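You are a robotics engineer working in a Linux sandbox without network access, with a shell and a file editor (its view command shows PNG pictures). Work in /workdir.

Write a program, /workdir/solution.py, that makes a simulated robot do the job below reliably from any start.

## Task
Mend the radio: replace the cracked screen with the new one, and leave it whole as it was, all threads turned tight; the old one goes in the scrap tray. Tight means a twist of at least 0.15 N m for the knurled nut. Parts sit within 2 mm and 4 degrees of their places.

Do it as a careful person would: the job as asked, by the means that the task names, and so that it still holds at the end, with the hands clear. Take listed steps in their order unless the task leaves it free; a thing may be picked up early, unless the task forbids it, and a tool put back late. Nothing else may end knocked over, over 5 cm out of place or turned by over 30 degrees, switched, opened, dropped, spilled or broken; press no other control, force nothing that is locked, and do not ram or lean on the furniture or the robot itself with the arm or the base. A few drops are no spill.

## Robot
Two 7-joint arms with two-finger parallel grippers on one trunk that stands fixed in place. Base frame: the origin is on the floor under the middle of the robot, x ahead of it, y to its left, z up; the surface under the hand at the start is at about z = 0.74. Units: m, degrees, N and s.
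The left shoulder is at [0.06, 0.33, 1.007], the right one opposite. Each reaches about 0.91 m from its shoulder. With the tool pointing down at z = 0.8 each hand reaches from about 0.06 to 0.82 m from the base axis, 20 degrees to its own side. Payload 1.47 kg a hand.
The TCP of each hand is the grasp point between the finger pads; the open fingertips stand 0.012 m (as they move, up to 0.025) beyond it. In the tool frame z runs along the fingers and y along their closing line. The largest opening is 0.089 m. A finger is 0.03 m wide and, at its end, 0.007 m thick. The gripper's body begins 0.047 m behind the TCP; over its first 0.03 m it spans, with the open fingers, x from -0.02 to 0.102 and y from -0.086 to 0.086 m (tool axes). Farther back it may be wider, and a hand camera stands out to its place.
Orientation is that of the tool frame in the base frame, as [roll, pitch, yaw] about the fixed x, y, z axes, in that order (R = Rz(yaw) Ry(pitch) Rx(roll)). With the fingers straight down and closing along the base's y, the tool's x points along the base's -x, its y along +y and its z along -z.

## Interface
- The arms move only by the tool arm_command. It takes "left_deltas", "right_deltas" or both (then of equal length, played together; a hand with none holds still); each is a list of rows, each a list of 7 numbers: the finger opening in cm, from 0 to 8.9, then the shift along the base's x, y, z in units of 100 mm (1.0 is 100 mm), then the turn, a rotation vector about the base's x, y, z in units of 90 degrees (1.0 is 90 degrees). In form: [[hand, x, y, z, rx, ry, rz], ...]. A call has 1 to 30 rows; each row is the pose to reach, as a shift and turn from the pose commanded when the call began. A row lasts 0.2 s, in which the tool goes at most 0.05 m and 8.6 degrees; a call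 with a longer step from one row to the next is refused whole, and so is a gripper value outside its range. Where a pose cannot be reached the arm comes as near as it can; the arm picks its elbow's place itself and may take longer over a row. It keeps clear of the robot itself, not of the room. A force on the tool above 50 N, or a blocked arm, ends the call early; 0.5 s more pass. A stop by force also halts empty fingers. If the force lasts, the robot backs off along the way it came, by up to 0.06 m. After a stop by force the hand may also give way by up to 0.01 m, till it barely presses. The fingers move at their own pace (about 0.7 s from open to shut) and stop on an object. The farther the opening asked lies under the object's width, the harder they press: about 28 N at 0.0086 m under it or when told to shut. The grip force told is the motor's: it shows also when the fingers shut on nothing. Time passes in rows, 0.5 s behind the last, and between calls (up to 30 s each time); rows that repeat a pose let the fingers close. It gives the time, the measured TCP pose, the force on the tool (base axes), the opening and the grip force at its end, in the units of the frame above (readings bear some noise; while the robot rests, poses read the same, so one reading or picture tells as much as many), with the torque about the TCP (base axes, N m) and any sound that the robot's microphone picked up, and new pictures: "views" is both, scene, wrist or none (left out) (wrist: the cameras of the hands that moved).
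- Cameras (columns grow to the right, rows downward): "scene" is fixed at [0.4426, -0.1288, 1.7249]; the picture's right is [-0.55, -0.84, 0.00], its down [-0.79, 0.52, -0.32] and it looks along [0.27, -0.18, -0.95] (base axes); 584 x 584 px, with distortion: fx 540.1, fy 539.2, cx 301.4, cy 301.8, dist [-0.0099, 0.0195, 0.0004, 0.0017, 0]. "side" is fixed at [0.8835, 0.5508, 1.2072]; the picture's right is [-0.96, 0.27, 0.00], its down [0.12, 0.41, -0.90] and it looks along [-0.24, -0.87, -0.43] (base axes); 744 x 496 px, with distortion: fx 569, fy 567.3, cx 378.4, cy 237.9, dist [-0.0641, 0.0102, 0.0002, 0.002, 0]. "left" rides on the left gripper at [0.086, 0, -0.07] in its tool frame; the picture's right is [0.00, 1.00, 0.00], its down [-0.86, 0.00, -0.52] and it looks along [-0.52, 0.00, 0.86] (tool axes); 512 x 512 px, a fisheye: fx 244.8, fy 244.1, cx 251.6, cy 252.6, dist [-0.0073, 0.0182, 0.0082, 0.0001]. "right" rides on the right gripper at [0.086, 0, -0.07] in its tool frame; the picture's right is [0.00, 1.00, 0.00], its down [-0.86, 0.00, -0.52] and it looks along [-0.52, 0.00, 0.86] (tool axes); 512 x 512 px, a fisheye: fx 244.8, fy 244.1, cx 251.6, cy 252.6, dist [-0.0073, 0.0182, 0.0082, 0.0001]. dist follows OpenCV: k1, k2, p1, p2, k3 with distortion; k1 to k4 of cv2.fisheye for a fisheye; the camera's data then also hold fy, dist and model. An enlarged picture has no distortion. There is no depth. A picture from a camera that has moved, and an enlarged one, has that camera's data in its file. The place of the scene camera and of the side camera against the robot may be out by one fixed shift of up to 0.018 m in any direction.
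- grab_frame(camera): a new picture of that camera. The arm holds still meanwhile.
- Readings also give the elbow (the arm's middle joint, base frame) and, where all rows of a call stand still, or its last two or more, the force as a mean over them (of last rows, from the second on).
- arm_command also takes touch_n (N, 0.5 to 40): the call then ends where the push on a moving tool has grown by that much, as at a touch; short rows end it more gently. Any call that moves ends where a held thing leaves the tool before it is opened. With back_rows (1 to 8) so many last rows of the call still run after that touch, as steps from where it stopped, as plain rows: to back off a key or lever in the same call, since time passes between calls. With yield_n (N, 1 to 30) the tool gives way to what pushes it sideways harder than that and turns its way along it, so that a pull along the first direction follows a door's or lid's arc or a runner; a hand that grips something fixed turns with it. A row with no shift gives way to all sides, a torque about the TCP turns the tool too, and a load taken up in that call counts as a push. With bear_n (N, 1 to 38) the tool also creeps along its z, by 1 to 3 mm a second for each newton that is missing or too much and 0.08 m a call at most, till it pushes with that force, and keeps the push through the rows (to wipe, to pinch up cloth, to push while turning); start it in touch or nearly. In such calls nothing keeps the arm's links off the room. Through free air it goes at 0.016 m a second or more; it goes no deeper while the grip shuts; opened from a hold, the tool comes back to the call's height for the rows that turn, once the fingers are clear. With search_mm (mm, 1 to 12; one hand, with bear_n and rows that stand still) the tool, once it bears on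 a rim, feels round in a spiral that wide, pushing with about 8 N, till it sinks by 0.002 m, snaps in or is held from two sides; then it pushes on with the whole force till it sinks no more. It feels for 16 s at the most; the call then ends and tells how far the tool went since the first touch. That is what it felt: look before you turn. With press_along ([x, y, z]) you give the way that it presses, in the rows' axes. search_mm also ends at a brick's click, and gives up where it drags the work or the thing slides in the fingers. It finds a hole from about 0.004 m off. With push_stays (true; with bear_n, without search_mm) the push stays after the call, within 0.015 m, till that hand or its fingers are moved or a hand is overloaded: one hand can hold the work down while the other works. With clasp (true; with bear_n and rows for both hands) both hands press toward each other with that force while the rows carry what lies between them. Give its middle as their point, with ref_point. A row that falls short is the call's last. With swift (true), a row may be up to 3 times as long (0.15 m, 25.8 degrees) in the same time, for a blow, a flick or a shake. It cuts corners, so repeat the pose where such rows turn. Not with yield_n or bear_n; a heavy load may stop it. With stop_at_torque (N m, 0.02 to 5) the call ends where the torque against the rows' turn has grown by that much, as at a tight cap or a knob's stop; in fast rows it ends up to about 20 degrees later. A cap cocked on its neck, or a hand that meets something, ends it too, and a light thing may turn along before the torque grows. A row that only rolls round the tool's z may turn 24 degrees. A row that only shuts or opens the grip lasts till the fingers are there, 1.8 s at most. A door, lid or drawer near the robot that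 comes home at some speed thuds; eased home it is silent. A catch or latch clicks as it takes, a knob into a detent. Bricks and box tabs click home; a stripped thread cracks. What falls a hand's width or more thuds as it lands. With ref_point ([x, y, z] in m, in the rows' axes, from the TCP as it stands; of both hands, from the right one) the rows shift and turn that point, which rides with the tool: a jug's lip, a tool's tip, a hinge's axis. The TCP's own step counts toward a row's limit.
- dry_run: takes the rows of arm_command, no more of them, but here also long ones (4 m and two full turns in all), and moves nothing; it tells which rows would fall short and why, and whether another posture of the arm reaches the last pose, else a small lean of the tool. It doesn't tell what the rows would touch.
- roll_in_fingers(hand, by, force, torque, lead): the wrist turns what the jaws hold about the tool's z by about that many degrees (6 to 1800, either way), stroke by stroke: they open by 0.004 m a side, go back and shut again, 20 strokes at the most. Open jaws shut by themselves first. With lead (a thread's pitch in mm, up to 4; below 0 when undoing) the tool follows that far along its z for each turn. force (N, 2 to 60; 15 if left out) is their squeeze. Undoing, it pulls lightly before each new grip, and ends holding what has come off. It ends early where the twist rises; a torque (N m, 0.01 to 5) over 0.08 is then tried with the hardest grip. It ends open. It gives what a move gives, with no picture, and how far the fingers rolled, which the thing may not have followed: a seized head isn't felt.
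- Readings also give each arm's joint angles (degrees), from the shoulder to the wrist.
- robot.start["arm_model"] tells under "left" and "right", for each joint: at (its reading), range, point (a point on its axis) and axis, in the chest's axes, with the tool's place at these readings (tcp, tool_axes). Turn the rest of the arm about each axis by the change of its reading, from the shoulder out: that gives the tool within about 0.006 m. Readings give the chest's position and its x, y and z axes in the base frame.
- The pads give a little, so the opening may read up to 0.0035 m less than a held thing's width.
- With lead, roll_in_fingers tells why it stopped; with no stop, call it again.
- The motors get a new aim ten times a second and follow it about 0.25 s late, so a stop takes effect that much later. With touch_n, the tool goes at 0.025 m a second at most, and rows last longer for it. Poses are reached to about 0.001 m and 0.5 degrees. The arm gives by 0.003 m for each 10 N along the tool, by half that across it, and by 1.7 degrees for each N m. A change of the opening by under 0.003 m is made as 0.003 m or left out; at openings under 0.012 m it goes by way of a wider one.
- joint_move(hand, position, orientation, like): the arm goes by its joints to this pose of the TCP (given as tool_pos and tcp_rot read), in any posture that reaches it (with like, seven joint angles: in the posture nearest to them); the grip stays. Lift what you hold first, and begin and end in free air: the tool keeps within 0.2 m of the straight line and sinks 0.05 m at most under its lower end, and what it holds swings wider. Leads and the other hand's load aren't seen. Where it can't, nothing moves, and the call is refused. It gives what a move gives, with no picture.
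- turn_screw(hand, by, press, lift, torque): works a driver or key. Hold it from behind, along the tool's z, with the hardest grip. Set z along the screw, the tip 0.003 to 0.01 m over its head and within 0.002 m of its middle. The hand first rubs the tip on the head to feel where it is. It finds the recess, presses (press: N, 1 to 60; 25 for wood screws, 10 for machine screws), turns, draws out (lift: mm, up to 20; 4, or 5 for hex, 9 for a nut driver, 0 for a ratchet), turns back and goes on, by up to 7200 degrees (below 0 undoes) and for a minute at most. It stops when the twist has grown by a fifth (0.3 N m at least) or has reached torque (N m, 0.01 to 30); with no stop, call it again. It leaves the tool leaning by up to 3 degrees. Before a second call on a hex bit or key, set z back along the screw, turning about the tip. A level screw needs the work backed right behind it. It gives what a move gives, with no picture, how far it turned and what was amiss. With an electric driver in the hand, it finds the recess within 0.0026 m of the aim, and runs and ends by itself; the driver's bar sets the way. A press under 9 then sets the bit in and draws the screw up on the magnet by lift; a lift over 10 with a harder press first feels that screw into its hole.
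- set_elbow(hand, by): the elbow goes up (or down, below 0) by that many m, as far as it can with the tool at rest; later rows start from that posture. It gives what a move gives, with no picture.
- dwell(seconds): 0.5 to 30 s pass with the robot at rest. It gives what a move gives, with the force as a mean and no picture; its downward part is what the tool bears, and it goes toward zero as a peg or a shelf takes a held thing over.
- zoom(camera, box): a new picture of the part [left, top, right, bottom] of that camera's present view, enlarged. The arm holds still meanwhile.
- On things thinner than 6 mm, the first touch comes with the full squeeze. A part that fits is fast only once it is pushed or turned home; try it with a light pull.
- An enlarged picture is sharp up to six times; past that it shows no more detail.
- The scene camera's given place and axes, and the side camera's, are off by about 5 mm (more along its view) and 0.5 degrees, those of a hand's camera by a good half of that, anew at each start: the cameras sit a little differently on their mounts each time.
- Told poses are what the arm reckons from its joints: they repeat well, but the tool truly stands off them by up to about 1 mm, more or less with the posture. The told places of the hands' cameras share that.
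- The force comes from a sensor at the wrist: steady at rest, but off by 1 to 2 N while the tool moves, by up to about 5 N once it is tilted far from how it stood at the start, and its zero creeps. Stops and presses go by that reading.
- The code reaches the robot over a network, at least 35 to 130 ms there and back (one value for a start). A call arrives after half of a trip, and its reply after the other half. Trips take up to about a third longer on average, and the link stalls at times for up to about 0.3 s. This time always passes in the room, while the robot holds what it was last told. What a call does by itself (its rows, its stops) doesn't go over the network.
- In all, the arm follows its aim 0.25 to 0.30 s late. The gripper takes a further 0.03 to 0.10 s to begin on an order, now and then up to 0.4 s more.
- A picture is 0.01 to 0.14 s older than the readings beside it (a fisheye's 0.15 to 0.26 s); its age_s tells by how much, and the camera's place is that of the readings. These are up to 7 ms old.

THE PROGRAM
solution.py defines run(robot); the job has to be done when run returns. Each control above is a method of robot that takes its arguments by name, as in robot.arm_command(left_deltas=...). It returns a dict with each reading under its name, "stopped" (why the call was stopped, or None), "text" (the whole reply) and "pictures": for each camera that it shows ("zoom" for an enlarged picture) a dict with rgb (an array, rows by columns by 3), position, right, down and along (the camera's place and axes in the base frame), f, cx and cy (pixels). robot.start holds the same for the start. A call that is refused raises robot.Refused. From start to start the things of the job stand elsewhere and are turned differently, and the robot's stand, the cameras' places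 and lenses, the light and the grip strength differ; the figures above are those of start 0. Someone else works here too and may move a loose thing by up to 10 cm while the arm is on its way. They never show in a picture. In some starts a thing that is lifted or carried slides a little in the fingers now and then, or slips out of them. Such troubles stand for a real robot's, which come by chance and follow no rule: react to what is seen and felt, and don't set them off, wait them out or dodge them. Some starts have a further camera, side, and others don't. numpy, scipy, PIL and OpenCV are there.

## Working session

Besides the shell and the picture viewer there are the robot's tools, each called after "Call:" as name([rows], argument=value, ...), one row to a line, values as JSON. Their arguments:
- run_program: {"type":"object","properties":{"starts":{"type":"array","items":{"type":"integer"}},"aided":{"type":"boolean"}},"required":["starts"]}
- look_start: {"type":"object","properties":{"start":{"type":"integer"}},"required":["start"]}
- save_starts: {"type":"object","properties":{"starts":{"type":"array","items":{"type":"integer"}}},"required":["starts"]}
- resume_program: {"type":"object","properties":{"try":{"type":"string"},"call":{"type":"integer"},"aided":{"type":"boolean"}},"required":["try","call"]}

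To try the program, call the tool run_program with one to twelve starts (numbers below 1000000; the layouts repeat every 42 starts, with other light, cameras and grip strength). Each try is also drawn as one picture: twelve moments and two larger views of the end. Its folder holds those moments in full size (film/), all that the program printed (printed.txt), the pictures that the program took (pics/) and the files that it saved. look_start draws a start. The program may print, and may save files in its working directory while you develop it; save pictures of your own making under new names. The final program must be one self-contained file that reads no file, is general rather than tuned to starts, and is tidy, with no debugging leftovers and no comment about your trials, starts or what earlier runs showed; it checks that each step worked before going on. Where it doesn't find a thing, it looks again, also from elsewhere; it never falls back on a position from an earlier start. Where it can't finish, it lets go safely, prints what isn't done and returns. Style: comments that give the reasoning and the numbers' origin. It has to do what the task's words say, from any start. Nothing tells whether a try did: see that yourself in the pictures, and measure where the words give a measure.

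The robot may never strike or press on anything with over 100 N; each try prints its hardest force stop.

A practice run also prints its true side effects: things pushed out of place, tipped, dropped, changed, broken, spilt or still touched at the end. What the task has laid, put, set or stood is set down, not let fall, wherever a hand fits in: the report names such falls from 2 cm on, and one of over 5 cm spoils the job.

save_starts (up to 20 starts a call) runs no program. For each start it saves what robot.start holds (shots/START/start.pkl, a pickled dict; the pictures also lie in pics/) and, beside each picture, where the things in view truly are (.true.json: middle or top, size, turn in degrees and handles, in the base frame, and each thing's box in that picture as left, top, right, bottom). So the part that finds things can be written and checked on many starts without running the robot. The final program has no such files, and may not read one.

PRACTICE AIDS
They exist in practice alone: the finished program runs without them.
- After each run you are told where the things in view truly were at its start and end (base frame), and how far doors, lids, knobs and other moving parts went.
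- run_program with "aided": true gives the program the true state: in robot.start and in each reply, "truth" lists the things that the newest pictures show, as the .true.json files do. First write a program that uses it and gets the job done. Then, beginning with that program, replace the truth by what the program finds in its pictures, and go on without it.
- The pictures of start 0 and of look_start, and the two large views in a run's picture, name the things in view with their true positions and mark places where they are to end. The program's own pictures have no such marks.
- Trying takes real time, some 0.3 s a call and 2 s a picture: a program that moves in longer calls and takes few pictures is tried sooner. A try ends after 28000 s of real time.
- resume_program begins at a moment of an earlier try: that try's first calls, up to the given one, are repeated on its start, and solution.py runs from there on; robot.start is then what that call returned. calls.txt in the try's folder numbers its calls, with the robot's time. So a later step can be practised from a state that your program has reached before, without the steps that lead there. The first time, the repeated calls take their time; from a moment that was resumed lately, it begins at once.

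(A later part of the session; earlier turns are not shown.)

```bash
cd /workdir && cat src/c_job.py; cat dev/hook.py; cat dev/mock.py; cat build.sh
```

```text
# ---------------------------------------------------------------- the things and how they are held

class Thing:
    def __init__(self, name, shape):
        self.name, self.shape = name, shape
        self.pose = self.spot = None
        self.fitted = self.lost = False


class Part(Thing):
    def __init__(self, name, shape, seat, width, opening, tips, yaws, entry, grip_y=0, fitted=True):
        super().__init__(name, shape)
        self.seat = pose(*np.array(seat) * MM)
        self.width, self.opening, self.tips, self.entry = np.array([width, opening, tips, entry]) * MM
        self.yaws, self.grip_y, self.fitted, self.turned = yaws, grip_y * MM, fitted, 0

    def grasp(self, yaw, tilt):
        """The tool's pose in the part's axes."""
        return hand(0, self.grip_y, self.tips + 0.01 * np.sin(np.radians(tilt)), yaw, tilt) @ pose(z=-TIP)


def nearest_like(T, shape, reference):
    """Of the poses that look the same as T, the one turned least from the reference."""
    turn = wrap(yaw_of(reference) - yaw_of(T))
    return T @ pose(yaw=round(turn / shape.period) * shape.period if shape.period else turn)


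def recognise(view, shape, guess, half):
    """The best fit (pose, support) of the shape near the guess."""
    loose = (20, 20, 2, 0, 0, 10)
    best = fit(view, shape, guess, loose)
    if best[1] < SURE:
        for _, rough in candidates(view, shape, guess[2, 3], guess[:2, 3], (half, half), 2):
            for flip in (0, 180) if shape.period == 360 else (0,):
                best = max(best, fit(view, shape, rough @ pose(yaw=flip), loose, (8, 4, 2, 1, 0.6)), key=lambda b: b[1])
    T = nearest_like(best[0], shape, guess)
    T[2, 3] = guess[2, 3]
    return T, best[1]


def on_mat(view, shape, T):
    """Whether mat shows round the shape, as it doesn't round the drawings of the instruction sheet."""
    colours = view.colours(apply(pose(*T[:2, 3], TABLE), ring(2000 * shape.radius + 40, 0, WHITE).points)[None])
    return (colours == 'mat').sum() > 0.5 * (colours != '').sum()


SURE, LIKELY = 0.85, 0.6
STROKE = 300
PITCH = 1 * MM
AREA = (0.6, -0.1), (0.4, 0.65)


class Job:
    def __init__(self, robot):
        self.robot, readings = robot, dict(robot.start)
        self.left, self.right = Arm(robot, readings, 'left'), Arm(robot, readings, 'right')
        self.parked = set()
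        self.body, self.tray = Thing('radio', BODY), Thing('scrap tray', TRAY)
        self.nuts = [Part(f'{side} nut', NUT, (x, -50, 42), 24.3, 40, 4, range(0, 360, 30), 9)
                     for side, x in (('left', -64), ('right', 64))]
        self.plate = Part('face plate', PLATE, (0, 0, 26), 14.1, 35, 20, (90, -90), 13, grip_y=4)
        self.frame = Part('screen frame', FRAME, (0, -46, 26), 45.1, 62, 3, (0, 180), 14)
        self.old, self.new = (Part(name, SCREEN, (0, -46, 21), 31.8, 50, 8, (0, 180), 5, fitted=fitted)
                              for name, fitted in (('cracked screen', True), ('new screen', False)))
        self.parts = [*self.nuts, self.plate, self.frame, self.old, self.new]
        self.ground = grid(*AREA, TABLE, 5 * MM)
        self.mat = np.zeros(self.ground.shape[:2], bool)
        for view in (View(robot.start['pictures']['scene']), self.left.first_view, self.right.first_view):
            self.note_mat(view)

    # ------------------------------------------------------------ room to work

    def park(self, arm):
        if arm not in self.parked:
            T = hand(0.33, 0.45 * arm.sense, 1.05, 0)
            turn = np.clip(arm.sense * arm.wrist, -140, 140)
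            arm.go(hand(*T[:3, 3], arm.outward(T) + turn))
            self.parked.add(arm)

    def use(self, arm):
        self.park(self.left if arm is self.right else self.right)
        self.parked.discard(arm)
        return arm

    def note_mat(self, view):
        self.mat |= view.colours(self.ground) == 'mat'
        return view

    def free_spot(self, part, near, usable):
        """The place nearest to `near` with bare mat round it, of those that are usable."""
        mat = cv2.medianBlur(self.mat.astype(np.uint8), 3)
        room = cv2.distanceTransform(np.pad(mat, 1), cv2.DIST_L2, 5)[1:-1, 1:-1] * 5 * MM
        for thing in [self.body, self.tray, *self.parts]:
            for T in (thing.pose, thing.spot):
                if thing is not part and T is not None and not thing.fitted:
                    room = np.minimum(room, np.linalg.norm((self.ground - T[:3, 3])[..., :2], axis=-1) - thing.shape.radius)
        want = max(part.shape.radius + 0.03, 0.085)
        cost = np.linalg.norm((self.ground - near[:3, 3])[..., :2], axis=-1) + 10 * np.maximum(want - room, 0)
        for i, j in zip(*np.unravel_index(np.argsort(cost, axis=None), cost.shape)):
            if room[i, j] > want - 0.03 and usable(pose(*self.ground[i, j])):
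                return pose(*self.ground[i, j])
        raise Trouble(f'no free place for the {part.name}')

    # ------------------------------------------------------------ finding things

    def others_at(self, thing, T):
        return any(other is not thing and other.shape is thing.shape and other.pose is not None
                   and apart(other.pose, T)[0] < thing.shape.radius for other in self.parts)

    def guesses(self, arm, thing, z):
        """Where the thing may be: where it was, then what wider and wider pictures suggest."""
        def suggested(view, centre, half):
            for score, T in candidates(self.note_mat(view), thing.shape, z, centre, half, 4):
                if score > 0.25 and on_mat(view, thing.shape, T) and not self.others_at(thing, T):
                    yield T

        if thing.pose is not None:
            last = pose(*thing.pose[:2, 3], z, yaw_of(thing.pose))
            yield last
            overhead = arm.viewpoint(PLATE, shifted(last, 0.05 * UP))
            if overhead is not None:
                self.use(arm).go(overhead)
                yield from suggested(arm.view(), last[:2, 3], (0.14, 0.14))
        self.park(self.left)
        self.park(self.right)
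        yield from suggested(View(self.robot.grab_frame(camera='scene')['pictures']['scene']), *AREA)
        for looker, y in ((self.right, -0.45), (self.right, -0.15), (self.left, 0.15)):
            self.use(looker).go(hand(0.5, y, 1.0, 0, 30))
            yield from suggested(looker.view(), (0.6, y), (0.35, 0.3))

    def look(self, arm, thing, T):
        """Looks closely at where the thing is thought to be. Returns its pose, or None if it isn't there."""
        margin = 0.03
        for _ in range(3):
            viewpoint = arm.viewpoint(thing.shape, T)
            if viewpoint is None:
                return None
            self.use(arm).go(viewpoint)
            guess, view = T, arm.view(thing.shape, T, margin)
            T, support = recognise(view, thing.shape, guess, margin)
            if support < (0.35 if apart(T, guess)[0] > 0.01 else LIKELY):
                return None
            if support > LIKELY and apart(T, guess)[0] < 0.01:
                return T
        return None

    def find(self, thing, arm=None, z=TABLE):
        arm = arm or self.right
        for guess in self.guesses(arm, thing, z):
            T = self.look(arm, thing, guess)
            if T is not None:
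                thing.pose, thing.lost = T, False
                return T
        raise Trouble(f'the {thing.name} is nowhere to be seen')

    def place_radio(self, T):
        self.body.pose = T
        for part in self.parts:
            if part.fitted:
                part.pose = T @ part.seat

    def find_radio(self):
        if self.plate.fitted:
            self.place_radio(self.find(self.plate, z=TABLE + self.plate.seat[2, 3]) @ inv(self.plate.seat))
        else:
            self.place_radio(self.find(self.body))

    def check_radio(self, arm):
        """Measures the radio again from where the hand is, past the part that it holds."""
        shape, seat = (PLATE, self.plate.seat) if self.plate.fitted else (BODY, np.eye(4))
        T, support = fit(arm.view(shape, self.body.pose @ seat), shape, self.body.pose @ seat)
        if support < LIKELY:
            raise Trouble('the radio is not where it was')
        self.place_radio(T @ inv(seat))

    def calibrate(self):
        arm, sightings = self.right, []
        self.find_radio()
        plate = self.plate.pose
        outward = arm.outward(plate)
        for turn, back in ((-110, 0), (0, 0.06), (0, 0), (110, 0)):
            T = hand(*plate[:2, 3], plate[2, 3] + 0.15, outward + turn)
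            while back > 0 or not arm.reaches(T):
                T, back = shifted(T, pose(yaw=outward)[:3, 0] * -0.01), back - 0.01
            arm.go(T)
            view = arm.view(PLATE, plate, 0.015)
            rough, _ = fit(view, PLATE, plate, spans=(8, 6, 4))
            seen, support = fit(view, PLATE, rough, (5, 5, 5, 1, 1, 1), (3, 2, 1, 0.6))
            if support < LIKELY:
                raise Trouble('the radio is not where it was')
            sightings.append((arm.tool @ CAMERA, arm.tool @ CAMERA @ inv(view.camera) @ seen))
            if back > -0.02 or turn:
                self.note_mat(arm.view())
        mount, misfit = calibrate(sightings, plate[2, 3])
        if misfit > 5:
            raise Trouble('the pictures of the radio disagree')
        arm.mount = mount

    def survey(self):
        self.calibrate()
        self.find(self.tray)
        self.find(self.new)

    # ------------------------------------------------------------ taking and setting down

    def choose_grasp(self, arm, part, places, most_tilt=55):
        """The least tilted grasp with which the arm reaches the part at all these places, or None."""
        for tilt in range(0, most_tilt + 1, 5):
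            for yaw in sorted(part.yaws, key=lambda y: abs(wrap(y + yaw_of(places[0]) - arm.outward(places[0])))):
                grasp = part.grasp(yaw, tilt)
                if all(self.serves(arm, grasp, T) for T in places):
                    return grasp
        return None

    @staticmethod
    def serves(arm, grasp, T):
        return arm.reaches(T @ grasp) and arm.reaches(arm.above(T @ grasp, inv(grasp)))

    def pick(self, arm, part, grasp):
        if grasp is None:
            raise Trouble(f'the {part.name} is out of reach')
        tool = part.pose @ grasp
        self.use(arm).opening = part.opening
        arm.go(arm.above(tool))
        if not arm.lower(tool, 5, 5 * MM):
            raise Trouble(f'something is in the way of the fingers at the {part.name}')
        arm.shut_on(part)
        self.take_hold(arm, part)
        arm.move(arm.above(arm.aim), step=0.008)

    def take_hold(self, arm, part):
        """Measures how the part lies in the fingers while it still stands level at a known height."""
        arm.rise(0, rest=1)
        view = arm.view(part.shape, part.pose)
        level, _ = fit(view, part.shape, part.pose, (3, 3, 0, 0, 0, 3), (3, 2, 1, 0.6))
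        free, support = fit(view, part.shape, level, FREE, (2, 1, 0.6))
        if support < LIKELY:
            arm.set_fingers(part.opening)
            raise Trouble(f'the fingers are not on the {part.name} as they should be')
        arm.part, arm.held, arm.bias = part, inv(arm.tool) @ level, inv(free) @ level
        part.fitted = False

    def check_hold(self, arm):
        """Measures the held part again, since it may have slid."""
        shape, expected = arm.part.shape, arm.tool @ arm.held @ inv(arm.bias)
        view = arm.view(shape, expected, 12 * MM, past_part=False)
        seen, support = fit(view, shape, expected, FREE, (2, 1, 0.6))
        if support < SURE:
            seen, support = max((seen, support), fit(view, shape, expected, FREE, (8, 6, 4, 2, 1, 0.6)), key=lambda b: b[1])
        if support < LIKELY:
            return False
        arm.held = inv(arm.tool) @ seen @ arm.bias
        return True

    def set_down(self, arm, T):
        part = arm.part
        arm.go(arm.above(T @ inv(arm.held)))
        self.check_hold(arm)
        tool = T @ inv(arm.held)
        arm.go(arm.above(tool))
        if arm.lower(shifted(tool, 0.012 * UP), 4, 5 * MM):
            arm.lower(shifted(tool, -0.008 * UP), 2.5, 2 * MM)
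        if arm.tool[2, 3] > tool[2, 3] + 6 * MM:
            self.mat[np.linalg.norm((self.ground - T[:3, 3])[..., :2], axis=-1) < part.shape.radius] = False
            part.spot = None
            raise Trouble(f'the {part.name} met something on its way down')
        arm.let_go()
        part.pose, part.spot = T, None
        arm.move(arm.above(arm.aim), step=0.02)

    def set_aside(self, arm):
        part, grasp = arm.part, inv(arm.held)
        turn = pose(yaw=yaw_of(arm.tool @ arm.held))
        if part.spot is None or not self.serves(arm, grasp, part.spot @ turn):
            part.spot = self.free_spot(part, arm.tool, lambda T: self.serves(arm, grasp, T @ turn))
        self.set_down(arm, part.spot @ turn)

    def relay(self, part, arm, taker, near):
        """Sets the held part down where the other hand, or the same one held otherwise, takes it easily."""
        grasp = inv(arm.held)

        def lying(T):
            T = T @ pose(yaw=taker.outward(T))
            return min((T, T @ pose(yaw=180)), key=lambda P: abs(wrap(yaw_of(P @ grasp) - arm.outward(P))))

        self.set_down(arm, lying(self.free_spot(part, near, lambda T: self.serves(arm, grasp, lying(T)) and
                                                self.choose_grasp(taker, part, [lying(T)], 0) is not None)))

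    def locate(self, part):
        if part.fitted:
            self.find_radio()
        else:
            self.find(part)

    # ------------------------------------------------------------ taking the radio apart

    def over_stud(self, nut, wrist):
        arm = self.use(self.right)
        self.find_radio()
        arm.opening = nut.opening
        stud = pose(*nut.pose[:3, 3], arm.outward(nut.pose)) @ nut.grasp(0, 0)
        arm.go(arm.above(stud))
        arm.wind(wrist)
        stud = hand(*stud[:3, 3], yaw_of(arm.aim))
        arm.go(arm.above(stud))
        if not arm.lower(shifted(stud, UP * PITCH * max(nut.turned, 0) / 360), 5, 5 * MM):
            raise Trouble(f'something is in the way of the fingers at the {nut.name}')
        return arm

    def unscrew(self, nut):
        if self.plate.spot is None:
            self.plate.spot = self.free_spot(self.plate, self.body.pose, lambda T: self.choose_grasp(
                self.right, self.plate, [T @ pose(yaw=yaw_of(self.body.pose))], 0) is not None)
        if not nut.fitted:
            return self.find(nut)
        arm = self.over_stud(nut, 140)
        while True:
            arm.shut_on(nut)
            arm.roll(STROKE)
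            nut.turned += STROKE
            if not arm.tug():
                break
            arm.set_fingers(nut.opening)
            if nut.turned > 15 * STROKE:
                raise Trouble(f'the {nut.name} does not come off')
            arm.roll(-STROKE)
            arm.rise(PITCH * STROKE / 360)
< truncated lines 330-413 >
...elf.check_radio(arm)
        if not self.check_hold(arm):
            raise Trouble(f'the {part.name} has slid in the fingers')
        seat = self.body.pose @ place
        tool = seat @ inv(arm.held)
        arm.go(arm.above(tool))
        if arm.lower(shifted(tool, (part.entry + 4 * MM) * UP), 4, 5 * MM):
            arm.lower(shifted(tool, -4 * MM * UP), 3, 2 * MM)
        for _ in range(3):
            if not 2 * MM < self.height_over(seat) < part.entry + 3 * MM:
                break
            arm.send([(np.zeros(3), np.zeros(3))] * 5, bear_n=5, search_mm=3, press_along=[0, 0, -1])
        if self.height_over(seat) > 2 * MM:
            raise Trouble(f'the {part.name} does not go into its seat')
        arm.let_go()
        part.fitted = True

    def start_nut(self, nut):
        arm = self.right
        self.fetch(nut)

        def tool():
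            stud, held = self.body.pose @ nut.seat, arm.aim @ arm.held
            return shifted(arm.aim, (stud - held)[:3, 3])

        stud = self.body.pose @ nut.seat
        arm.go(arm.above(hand(*tool()[:3, 3], arm.outward(stud))))
        self.check_radio(arm)
        arm.wind(-140)
        arm.go(arm.above(hand(*tool()[:3, 3], yaw_of(arm.aim))))
        if not self.check_hold(arm):
            raise Trouble(f'the {nut.name} has slid in the fingers')
        if arm.lower(shifted(tool(), (nut.entry + 4 * MM) * UP), 4, 5 * MM):
            arm.lower(tool(), 3, 2 * MM)
        arm.rise(-MM)
        arm.roll(-STROKE)
        if not arm.tug():
            raise Trouble(f'the {nut.name} did not catch its thread')
        arm.let_go()
        nut.fitted, nut.turned = True, nut.turned - STROKE

    def tighten(self, nut):
        arm = self.over_stud(nut, -140)
        arm.shut_on(nut)
        room, firm, feel = STROKE, 0, 0
        while firm < 3:
            if nut.turned < -3 * STROKE:
                raise Trouble(f'the {nut.name} does not come tight')
            if room < 6:
                arm.set_fingers(nut.opening)
                arm.roll(STROKE - room)
                arm.shut_on(nut)
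                room = STROKE
            before = yaw_of(arm.aim)
            if feel > 0:
                arm.roll(-6)
                twist = arm.read('moment')[2] - arm.idle[1]
                firm += twist >= 0.2
                feel = 8 if twist > 0.1 else feel - 1
            else:
                feel = 8 * bool(arm.roll(-room, 23.9 if nut.turned > 3 * STROKE else 12, stop_at_torque=0.2))
            turn = (before - yaw_of(arm.aim) + 20) % 360 - 20
            room, nut.turned = room - turn, nut.turned - turn
        arm.set_fingers(nut.opening)

    # ------------------------------------------------------------ the whole job

    def steps(self):
        yield 'find the radio, the new screen and the tray', self.survey
        for nut in self.nuts:
            yield f'unscrew the {nut.name}', partial(self.unscrew, nut)
        for part in (self.plate, self.frame):
            yield f'take out the {part.name}', partial(self.remove, part)
        yield 'put the cracked screen in the scrap tray', self.scrap
        for part in (self.new, self.frame, self.plate):
            yield f'fit the {part.name}', partial(self.install, part)
        for nut in self.nuts:
            yield f'start the {nut.name}', partial(self.start_nut, nut)
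            yield f'tighten the {nut.name}', partial(self.tighten, nut)

    def free_hands(self):
        for arm in (self.right, self.left):
            if arm.part:
                self.set_aside(arm)
            elif arm.opening < 0.03:
                arm.set_fingers(0.04)


def run(robot):
    job = Job(robot)
    steps = list(job.steps())
    for number, (name, step) in enumerate(steps):
        for _ in range(5):
            try:
                job.free_hands()
                step()
                print(f'done: {name}')
                break
            except Trouble as trouble:
                print(f'{name}: {trouble}')
        else:
            print('not done:', '; '.join(name for name, _ in steps[number:]))
            break
    job.free_hands()
    job.park(job.right)
    job.park(job.left)


# ======== development hook
import time as _time, pickle as _pickle, traceback as _tb, sys as _sys
np.set_printoptions(precision=2, suppress=True, linewidth=220)
_S = dict(n=0, job=None)
_NAMES = {id(v): k for k, v in list(globals().items()) if isinstance(v, Shape)}
def _show(T): return '(%.1f %.1f %.1f | %.1f %.1f %.1f)' % (*(T[:3, 3] * 1000), *Rotation.from_matrix(T[:3, :3]).as_euler('xyz', degrees=True))
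def _log(*a): print('  [%6.1f #%d]' % (_S['job'].right.readings['clock'] if _S['job'] else 0, _S['n']), *a)
_fit = fit
def fit(view, shape, T, loose=LYING, spans=(4, 2, 1, 0.6)):
    P, q = _fit(view, shape, T, loose, spans)
    _log('fit', _NAMES.get(id(shape)), _sys._getframe(1).f_code.co_name, _show(P), 'd', _show(inv(T) @ P), 'q %.2f' % q, 'pic', getattr(view, 'number', '-'))
    if hasattr(view, 'number') and q >= getattr(view, 'best', -1):
        view.best = q
        im = (255 * np.clip(view.picture['rgb'] / 255 * 1.5, 0, 1) ** .8).astype(np.uint8)[..., ::-1].copy()
        pts, ac, fo, c, off = match_edges(view, shape, P, MM)
        for p, cc, o in zip(view.project(apply(P, pts)), c, off):
            cv2.circle(im, tuple(np.round(p * 8).astype(int)), 8, (0, 255, 0) if cc > CONTRAST and abs(o) < .6 * MM else (0, 0, 255), -1, cv2.LINE_AA, 3)
        cv2.imwrite('f%04d.jpg' % view.number, im)
    return P, q
_view = Arm.view
def _v(self, *a, **k):
    v = _view(self, *a, **k); v.number = _S['n']
    _pickle.dump(dict(picture={k: x for k, x in v.picture.items() if k != 'rgb'}, png=cv2.imencode('.png', v.picture['rgb'])[1], camera=v.camera, mat=v.mat, blockers=v.blockers, tool=self.tool), open('v%04d.pkl' % v.number, 'wb'))
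    return v
Arm.view = _v
class _Robot:
    def __init__(s, r): s._r, s.start, s.Refused = r, r.start, r.Refused
    def __getattr__(s, name):
        def call(**k):
            _S['n'] += 1
            r = getattr(s._r, name)(**k)
            if name == 'arm_command':
                h = 'left' if 'left_deltas' in k else 'right'; rows = k[h + '_deltas']
                opts = {a: b for a, b in k.items() if 'deltas' not in a}
                print('    [%6.1f #%d]' % (r['clock'], _S['n']), h[0], _sys._getframe(2).f_code.co_name, len(rows), np.array(rows[-1]) * [1, 100, 100, 100, 90, 90, 90], opts or '', '->', np.array(r[h + '_tool_pos']) * 1000, r[h + '_tcp_rot'], 'F', r[h + '_ft_force'], 'Mz', r[h + '_moment'][2], 'w', r[h + '_grip_width'], 'j', r[h + '_joint angles'][1], r[h + '_joint angles'][6], '|', ' / '.join(r['text'].split('chest axes')[1].split('\n')[1:])[:330].replace("the force on the tool changed by as much as was asked; the commanded pose now lies on the row's line, as far along as the tool got", 'TOUCH'))
            return r
        return call
_init = Job.__init__
def _i(self, robot): _init(self, robot); _S['job'] = self
Job.__init__ = _i
_cal = calibrate
def calibrate(s, z):
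    m, r = _cal(s, z); _log('mount', m / RADIANS, 'misfit %.1f' % r); return m, r
_spot = Job.free_spot
def _fs(self, part, near, usable):
    T = _spot(self, part, near, usable); _log('spot', part.name, _show(T))
    im = cv2.cvtColor(self.mat.astype(np.uint8) * 120, cv2.COLOR_GRAY2BGR)
    for t, P in [(t, P) for t in [self.body, self.tray, *self.parts] for P in (t.pose, t.spot) if P is not None] + [(part, T)]:
        cv2.circle(im, tuple(np.round((P[1::-1, 3] - self.ground[0, 0, 1::-1]) / .005).astype(int)), int(t.shape.radius / .005), (0, 0, 255) if P is T else (0, 255, 255))
    cv2.imwrite('spot%04d.png' % _S['n'], im[::-1, ::-1])
    return T
Job.free_spot = _fs
_ch = Job.check_hold
def _c(self, arm):
    h = arm.held; r = _ch(self, arm); _log('hold', arm.part.name, r, _show(h), '->', _show(arm.held)); return r
Job.check_hold = _c
_run = run
def run(robot):
    try: _run(_Robot(robot))
    except Exception: print(_tb.format_exc())
    print('END clock', _S['job'].right.readings['clock'], 'calls', _S['n'])
"""Ideal-world stand-in to check the job's logic, reach and parking on all layouts."""
import sys,pickle,importlib,traceback; sys.path[:0]=['/workdir','/workdir/src']
import numpy as np, cv2
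import all as S
from all import pose,inv,MM,yaw_of,wrap,apart,moved,apply
from tab import truth
from scipy.spatial.transform import Rotation
class Refused(Exception): pass
class Bot:
    Refused=Refused
    def __init__(s,i):
        s.start=pickle.load(open(f'/workdir/shots/{i}/start.pkl','rb')); s.st=dict(s.start); T=truth(i); s.notes=[]; s.t=0
        R=pose(*T['face plate']['centre'][:2],.74,T['face plate']['yaw'])
        s.th={'body':[S.BODY,R,0],'plate':[S.PLATE,R@pose(0,0,.026),.0141],'frame':[S.FRAME,R@pose(0,-.046,.026),.045],'old':[S.SCREEN,R@pose(0,-.046,.021),.0318],
          'n0':[S.NUT,R@pose(-.064,-.05,.042),.024],'n1':[S.NUT,R@pose(.064,-.05,.042),.024],'new':[S.SCREEN,pose(*T['new screen']['centre'][:2],.74,T['new screen']['yaw']),.0318],
          'tray':[S.TRAY,pose(*T['scrap']['top'][:2],.74,T.get('scrap tray',{}).get('yaw',0)),0]}
        s.first={k:v[1].copy() for k,v in s.th.items()}
        s.thread={'n0':0,'n1':0}; s.held={'left':None,'right':None}; s.path=[]; s.maxtilt=0; s.used=set()
        s.T={h:pose(*s.st[h+'_tool_pos'],*s.st[h+'_tcp_rot'][::-1]) for h in s.held}; s.j={h:s.st[h+'_joint angles'][6] for h in s.held}
    def floor(s,n,P):
        loc=(inv(s.th['body'][1])@P)[:3,3]
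        if np.hypot(*loc[:2])<.1: return .74+{'n0':.0475,'n1':.0475,'plate':.026,'frame':.026}.get(n,.021)
        return .744 if apart(P,s.th['tray'][1])[0]<.05 else .74
    def arm_command(s,**k):
        h='left' if 'left_deltas' in k else 'right'; rows=np.array(k[h+'_deltas']); assert 1<=len(rows)<=30; sg=1 if h=='left' else -1
        sh=np.array([.06,.33*sg,1.007]); az=lambda T:np.degrees(np.arctan2(T[1,3]-sh[1],T[0,3]-sh[0]))
        T0=s.T[h]; stop=None; F=0; M=0; s.t+=.6
        for r in rows:
            assert 0<=r[0]<=8.9; s.t+=.2
            T=moved(T0,r[1:4]/10,r[4:]*90); P=s.T[h]; d,a=apart(P,T)
            assert d<=.05 and (a<=8.6 or (d<1e-9 and a<=24 and abs(T[:3,2]-P[:3,2]).max()<1e-6)),(d,a)
            dy=wrap(yaw_of(T)-yaw_of(P)); s.j[h]+=sg*(dy*.92-(az(T)-az(P)))
            if abs(s.j[h])>172: s.notes.append('j7 %s %.0f'%(h,s.j[h]))
            v=sh-apply(T,[0,0,-.247]); ax=v@T[:3,2]; st=np.hypot(ax,np.sqrt(v@v-ax*ax)-.076)
            if st>.645: s.notes.append('stretch %s %.3f'%(h,st))
            if s.held[h]:
                n,H=s.held[h]
                if n in s.thread and s.thread[n] is not None:
                    s.thread[n]+=dy
                    if s.thread[n]>2300: s.thread[n]=None; s.held[h]=(n,inv(T)@S.shifted(s.th[n][1],[0,0,.0058]))
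                    elif s.thread[n]<0:
                        M=.25; s.thread[n]=0
                        if 'stop_at_torque' in k: stop='torque'
                    elif T[2,3]>T0[2,3]+.002: F=-4
                else:
                    Q=T@H; f=s.floor(n,Q)
                    if Q[2,3]<f and 'touch_n' in k: T=S.shifted(T,[0,0,f-Q[2,3]]); stop="row's line"
                    s.th[n][1]=T@H
                    if n in s.thread and Q[2,3]<f and f>.78 and dy<-5: s.thread[n]=2160; s.th[n][1][2,3]=.782
                    s.maxtilt=max(s.maxtilt,np.degrees(np.arccos(-T[2,2]))); s.used.add(h)
            s.T[h]=T; s.path.append((h,T[:3,3].copy(),s.held[h] and s.held[h][0]))
            if r[0]<1 and not s.held[h]:
                tip=apply(T,[0,0,.024]); c=[(np.linalg.norm(tip-apply(P,[0,0,{'plate':.02,'old':.008,'new':.008}.get(n,.004)])),n) for n,(_,P,w) in s.th.items() if w and not(n=='old' and apart(P,s.th['frame'][1])[0]<.01)]
                if min(c)[0]<.012: s.held[h]=(min(c)[1],inv(T)@s.th[min(c)[1]][1])
            elif r[0]>1: s.held[h]=None
            if stop: break
        e=Rotation.from_matrix(s.T[h][:3,:3]).as_euler('xyz',degrees=True)
        s.st.update({'stopped':stop,'text':'','clock':s.t,h+'_tool_pos':list(s.T[h][:3,3]),h+'_tcp_rot':list(e),h+'_ft_force':[0,0,F],h+'_moment':[0,0,M],h+'_grip_width':s.th[s.held[h][0]][2] if s.held[h] else rows[-1][0]/100,h+'_joint angles':[0]*6+[s.j[h]]})
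        return dict(s.st)
    def grab_frame(s,camera): return {'pictures':{camera:dict(s.start['pictures'][camera],fake=True)}}
    def zoom(s,camera,box):
        if max(box[2]-box[0],box[3]-box[1])>400 : s.notes.append('wide')
        return {'pictures':{'zoom':dict(s.start['pictures'][camera],fake=True)}}
B=None
def fit(view,shape,T,loose=None,spans=None):
    c=[(apart(P,T)[0],n) for n,(sh,P,_) in B.th.items() if sh is shape]
    return (S.nearest_like(B.th[min(c)[1]][1].copy(),shape,T),1.0) if min(c)[0]<.015 else (T.copy(),.1)
S.fit=fit
S.candidates=lambda view,shape,z,centre,half,count=3:[(.8,P.copy()) for sh,P,_ in B.th.values() if sh is shape and abs(P[2,3]-z)<.003 and (abs(P[:2,3]-centre)<half).all()]
S.on_mat=lambda *a:True
S.calibrate=lambda *a:(np.zeros(6),1)
if hasattr(S,'cracked'): S.cracked=lambda view,T:apart(T,B.th['old'][1])[0]<.01
nm=S.Job.note_mat; S.Job.note_mat=lambda s,v:v if v.picture.get('fake') else nm(s,v)
init=S.Job.__init__
def _i(s,r): init(s,r); B.job=s
S.Job.__init__=_i
if __name__=='__main__':
  ims=[]
  for i in map(int,sys.argv[1:]) if len(sys.argv)>1 else range(42):
    B=Bot(i); out=[]; S.print=lambda *a:out.append(' '.join(a))
    try: S.run(B)
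    except Exception: out.append(traceback.format_exc())
    ok=all(apart(B.th[n][1],B.first[n])[0]<.001 for n in('plate','frame')) and apart(B.th['new'][1],B.first['old'])[0]<.001 and apart(B.th['old'][1],B.first['tray'])[0]<.03 and B.thread=={'n0':0,'n1':0}
    print(i,'OK' if ok else 'FAIL','t %.0f'%B.t,'tilt %.0f'%B.maxtilt,B.used,sorted(set(B.notes))[-3:],[o for o in out if not o.startswith('done')][:3],flush=True)
    G=S.grid((.6,-.1),(.4,.65),.74,.003); v=S.View(B.start['pictures']['scene']); im=np.clip(v.sample(v.project(G))[...,::-1]*1.5,0,255).astype(np.uint8).copy()
    m=cv2.resize(B.job.mat.astype(np.uint8),im.shape[1::-1]); im[m>0]=im[m>0]*.5+[0,60,0]
    px=lambda p:tuple(np.round((p[1::-1]-G[0,0,1::-1])/.003).astype(int))
    for (h,p,n),(h2,q,_) in zip(B.path,B.path[1:]):
        if h==h2 and p[2]<.93: cv2.line(im,px(p),px(q),(0,255,255) if n else (255,128,0) if h=='right' else (255,0,255))
    pl=[p for h,p,n in B.path if n=='plate' and p[2]<.79]
    if pl: cv2.circle(im,px(pl[0]),int(.113/.003),(255,255,255))
    im=im[::-1,::-1].copy(); cv2.putText(im,str(i),(5,20),0,.7,(0,0,255),2); ims.append(im)
  for k in range(0,len(ims),15):
    g=ims[k:k+15]; g+=[g[0]*0]*(15-len(g)); cv2.imwrite('/workdir/v/mock%d.png'%(k//15),np.vstack([np.hstack(g[j:j+3]) for j in range(0,15,3)]))
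#!/bin/bash
# usage: build.sh [dev] [extra file]
cd /workdir
cat src/a_vision.py src/b_arm.py src/c_job.py > src/all.py
if [ "$1" = dev ]; then cat src/all.py dev/hook.py $2 > solution.py; else cp src/all.py solution.py; fi
python -c "import solution" && wc -l solution.py
```

```bash
cd /workdir && sed -n 325,420p src/c_job.py; cat lg.py; cat mont.py; cat tab.py; cat dev/inhand.py; ls runs | tail -20
```

```text
            arm.set_fingers(nut.opening)
            if nut.turned > 15 * STROKE:
                raise Trouble(f'the {nut.name} does not come off')
            arm.roll(-STROKE)
            arm.rise(PITCH * STROKE / 360)
        arm.part, arm.held, arm.bias, nut.fitted = nut, inv(nut.grasp(0, 0)), np.eye(4), False
        arm.move(arm.above(arm.aim), step=0.008)
        arm.wind(0)
        self.set_aside(arm)

    def remove(self, part):
        self.locate(part)
        if part.fitted:
            self.pick(self.right, part, self.choose_grasp(self.right, part, [part.pose], 15))
            self.set_aside(self.right)

    def bin_place(self, arm, grasp):
        """How the screen is to lie in the tray when this arm holds it so."""
        outward = arm.outward(self.tray.pose)
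        return pose(*self.tray.pose[:2, 3], TABLE + 4 * MM, outward - yaw_of(grasp)) @ pose(yaw=0)

    def bin_grasp(self, arm, most_tilt):
        screen = self.old
        for tilt in range(0, most_tilt + 1, 5):
            for yaw in sorted(screen.yaws, key=lambda y: abs(wrap(y + yaw_of(screen.pose) - arm.outward(screen.pose)))):
                grasp = screen.grasp(yaw, tilt)
                if self.serves(arm, grasp, screen.pose) and self.serves(arm, grasp, self.bin_place(arm, grasp)):
                    return grasp
        return None

    def scrap(self):
        screen = self.old
        self.find(self.tray)
        arm = min((self.right, self.left), key=lambda arm: max(apart(pose(*arm.shoulder), self.tray.pose)[0], 0.72))
        self.locate(screen)
        if self.bin_grasp(arm, 0 if screen.fitted else 55) is None or (screen.fitted and arm is self.left):
            self.pick(self.right, screen, self.choose_grasp(self.right, screen, [screen.pose]))
            self.relay(screen, self.right, arm, self.tray.pose)
            self.find(screen, arm)
        self.pick(arm, screen, self.bin_grasp(arm, 55))
        arm.go(arm.above(self.bin_place(arm, inv(arm.held)) @ inv(arm.held)))
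        T, support = recognise(arm.view(TRAY, self.tray.pose, 0.02), TRAY, self.tray.pose, 0.02)
        if support < LIKELY:
            raise Trouble('the scrap tray is not where it was')
        self.tray.pose = T
        self.set_down(arm, self.bin_place(arm, inv(arm.held)))
        if self.look(arm, screen, screen.pose) is None:
            raise Trouble('the cracked screen does not show in the tray')

    # ------------------------------------------------------------ putting it together

    def fetch(self, part):
        """Picks the part up with the right hand such that it can be fitted, by way of a nearer place if need be."""
        def fitting_grasp():
            seat = self.body.pose @ part.seat
            seats = [seat @ pose(yaw=yaw) for yaw in range(0, 360, part.shape.period or 30)]
            seats.sort(key=lambda T: abs(wrap(yaw_of(T) - yaw_of(part.pose))))
            most_tilt = 15 if part is self.plate else 0
            for seat in seats:
                grasp = self.choose_grasp(self.right, part, [part.pose, seat], most_tilt)
                if grasp is not None:
                    return grasp, seat
            return None, None

        self.find_radio()
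        self.find(part)
        if fitting_grasp()[0] is None:
            for most_tilt, arm in product((20, 55), (self.right, self.left)):
                grasp = self.choose_grasp(arm, part, [part.pose], most_tilt)
                if grasp is not None:
                    break
            if arm is self.left:
                self.find(part, arm)
            self.pick(arm, part, grasp)
            self.relay(part, arm, self.right, self.body.pose)
            self.find(part)
        grasp, seat = fitting_grasp()
        self.pick(self.right, part, grasp)
        return inv(self.body.pose) @ seat

    def height_over(self, seat):
        return (self.right.tool @ self.right.held - seat)[2, 3]

    def install(self, part):
        arm = self.right
        place = self.fetch(part)
        hover = arm.above(self.body.pose @ place @ inv(arm.held))
        arm.go(hover @ pose(-0.1 if part is self.plate else 0))
        self.check_radio(arm)
        if not self.check_hold(arm):
            raise Trouble(f'the {part.name} has slid in the fingers')
        seat = self.body.pose @ place
        tool = seat @ inv(arm.held)
        arm.go(arm.above(tool))
        if arm.lower(shifted(tool, (part.entry + 4 * MM) * UP), 4, 5 * MM):
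            arm.lower(shifted(tool, -4 * MM * UP), 3, 2 * MM)
import sys,re
f,a,b=sys.argv[1],int(sys.argv[2]),int(sys.argv[3]); n=0
for l in open(f'runs/{f}/printed.txt'):
    m=re.search(r'#(\d+)\]',l)
    if m: n=int(m.group(1))
    if a<=n<=b:
        l=re.sub(r'\s+',' ',l.strip()).replace('[ ','[').replace(' ]',']').replace('the commanded pose is now the measured one','').replace('(right hand)','').replace('-0. ','0 ').replace('. ',' ').replace('.]',']').replace("'",'').replace(', ',' ')
        print(l[:int(sys.argv[4]) if len(sys.argv)>4 else 260])
import sys,cv2,numpy as np,glob
def mont(files,out='v/m.png',cols=3,size=512):
    ims=[]
    for f in files:
        i=cv2.imread(f)
        k=size/max(i.shape[:2]); i=cv2.resize(i,None,fx=k,fy=k,interpolation=cv2.INTER_AREA if k<1 else cv2.INTER_CUBIC)
        i=cv2.copyMakeBorder(i,0,size-i.shape[0],0,size-i.shape[1],0)
        cv2.putText(i,f.split('/')[-1][:-4],(5,20),0,.6,(0,255,255),2); ims.append(i)
    while len(ims)%cols: ims.append(ims[0]*0)
    cv2.imwrite(out,np.vstack([np.hstack(ims[j:j+cols]) for j in range(0,len(ims),cols)]))
if __name__=='__main__':
    mont(sys.argv[3:],cols=int(sys.argv[1]),size=int(sys.argv[2]))
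import json,glob,pickle,numpy as np
def truth(i):
    T={}
    for f in sorted(glob.glob(f'shots/{i}/pics/*.true.json')):
        for t in json.load(open(f))['things']:
            T.setdefault(t['name'],t)
    return T
if __name__=='__main__':
  SL=np.array([.06,.33]);SR=np.array([.06,-.33])
  for i in range(42):
    T=truth(i)
    c=np.array(T['face plate']['centre'][:2]);a=np.radians(T['face plate']['yaw'])
    R=np.array([[np.cos(a),-np.sin(a)],[np.sin(a),np.cos(a)]])
    d=lambda p:'%.3f/%.3f'%(np.linalg.norm(p-SR),np.linalg.norm(p-SL))
    lug=c+R@[0,0]
    az=np.degrees(np.arctan2(*(lug-SR)[::-1]))
    print(i,'lug',d(lug),'n1',d(c+R@[-.064,-.05]),'n2',d(c+R@[.064,-.05]),'new',d(np.array(T['new screen']['centre'][:2])),'tray',d(np.array(T['scrap']['top'][:2])), 'rel yaw %d'%(T['face plate']['yaw']+90-az), 'tray' if 'scrap tray' in T else 'fixed?')
import sys,re,pickle,glob; sys.path[:0]=['/workdir/src']
import numpy as np, cv2
import a_vision as S
from a_vision import *
np.set_printoptions(precision=2,suppress=True,linewidth=200)
def load(f):
    d=pickle.load(open(f,'rb')); p=dict(d['picture'],rgb=cv2.imdecode(d['png'],1))
    v=View(p,d['camera'],d['mat'],d['blockers']); v.tool=d['tool']; return v
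def P(s):
    a=[float(x) for x in s.replace('|','').split()]; return pose(*np.array(a[:3])/1000,a[5],a[4],a[3])
if __name__=='__main__':
  for run in sorted(glob.glob('runs/020_*')):
    seen=set()
    for l in open(run+'/printed.txt'):
        m=re.search(r'fit (\w+) take_hold \(([^)]*)\) d \(([^)]*)\) q (\S+) pic (\d+)',l)
        if not m or m[5] in seen: continue
        seen.add(m[5]); v=load(f'{run}/v{int(m[5]):04d}.pkl'); T0=P(m[2])@inv(P(m[3])); sh=getattr(S,m[1])
        out=[]
        shapes=[sh] if m[1]!='NUT' else [Shape((24.5,24.5,14),'brass',0,1,[ring(D,14,BRASS,bare=True),ring(h,14,BRASS,hole=True)]) for D,h in ((24,6.6),(23.8,6.6),(23.6,6.6))]
        for s in shapes:
            T,q=fit(v,s,T0,(4,4,4,0,0,4),(3,2,1,.6)); out.append('%s q%.2f'%(((T-T0)[:3,3]@v.tool[:3,:3]*1000*[1,1,-1]),q))
        print(run[-7:],m[1],m[5],'  '.join(out))
006_start0
007_start0
008_start0
009_start0
010_start0
011_start0
012_start0
013_start0
014_start0
015_start0
016_start0
017_start0
018_start0
018_start11
019_start0
020_start0
020_start1
020_start11
020_start37
021_start0
```

View /workdir/start0/pics/000_scene.png

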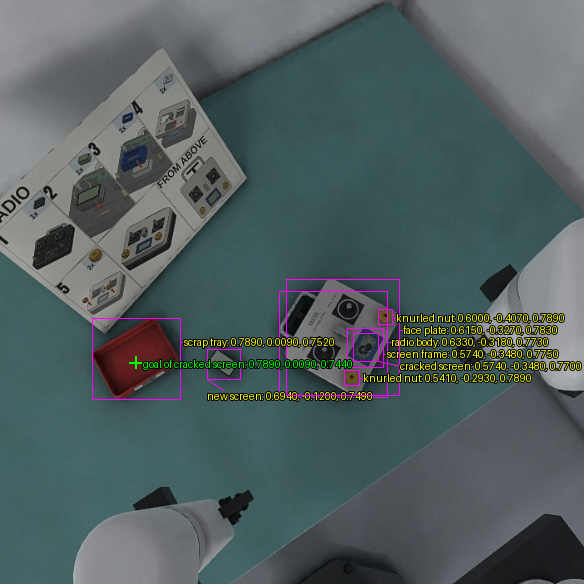

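```bash
cd /workdir && ls runs/020_start1 | head -30; grep -v "^  " runs/020_start1/printed.txt; cat shots/0/pics/000_scene.true.json
```

```text
calls.txt
f0006.jpg
f0008.jpg
f0011.jpg
f0014.jpg
f0017.jpg
f0022.jpg
f0026.jpg
f0028.jpg
f0089.jpg
f0097.jpg
f0158.jpg
f0166.jpg
f0171.jpg
f0174.jpg
f0182.jpg
f0187.jpg
f0190.jpg
f0198.jpg
f0200.jpg
f0205.jpg
f0208.jpg
f0210.jpg
f0218.jpg
f0220.jpg
f0222.jpg
f0229.jpg
f0231.jpg
f0233.jpg
f0238.jpg
done: find the radio, the new screen and the tray
done: unscrew the left nut
done: unscrew the right nut
done: take out the face plate
done: take out the screen frame
done: put the cracked screen in the scrap tray
fit the new screen: the fingers did not shut on the new screen
done: fit the new screen
done: fit the screen frame
done: fit the face plate
done: start the left nut
done: tighten the left nut
done: start the right nut
done: tighten the right nut
END clock 707.9 calls 410
{"time_s": 0.0, "things": [{"name": "radio body", "centre": [0.633, -0.318, 0.773], "size": [0.17, 0.19, 0.066], "yaw": -63.0, "tilt": 0, "foot_top_z": [0.74, 0.806], "box": [279, 291, 387, 397]}, {"name": "new screen", "centre": [0.694, -0.12, 0.749], "size": [0.052, 0.032, 0.019], "yaw": -157.0, "tilt": 0, "foot_top_z": [0.74, 0.759], "box": [207, 349, 240, 379]}, {"name": "screen frame", "centre": [0.574, -0.348, 0.775], "size": [0.065, 0.045, 0.018], "yaw": -63.0, "tilt": 0, "foot_top_z": [0.766, 0.783], "box": [347, 328, 383, 367]}, {"name": "face plate", "centre": [0.615, -0.327, 0.783], "size": [0.17, 0.15, 0.034], "yaw": -63.0, "tilt": 0, "foot_top_z": [0.766, 0.8], "box": [286, 279, 399, 395]}, {"name": "knurled nut", "centre": [0.541, -0.293, 0.789], "size": [0.025, 0.024, 0.014], "yaw": -63.0, "tilt": 0, "foot_top_z": [0.782, 0.796], "box": [344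, 370, 359, 385]}, {"name": "knurled nut", "centre": [0.6, -0.407, 0.789], "size": [0.025, 0.024, 0.014], "yaw": -63.0, "tilt": 0, "foot_top_z": [0.782, 0.796], "box": [378, 309, 392, 324]}, {"name": "cracked screen", "centre": [0.574, -0.348, 0.77], "size": [0.052, 0.032, 0.019], "yaw": -63.0, "tilt": 0, "foot_top_z": [0.761, 0.78], "box": [353, 333, 378, 361]}, {"name": "scrap", "top": [0.789, 0.009, 0.744], "size": [0.124, 0.094], "yaw": -90.0}, {"name": "scrap tray", "centre": [0.789, 0.009, 0.752], "size": [0.13, 0.1, 0.025], "yaw": -90.0, "tilt": 0, "foot_top_z": [0.74, 0.765], "box": [92, 318, 180, 399]}]}
```

```bash
cd /workdir && python mont.py 6 300 runs/020_start1/f*.jpg && ls runs/020_start1/f*.jpg | wc -l
```

```text
53
```

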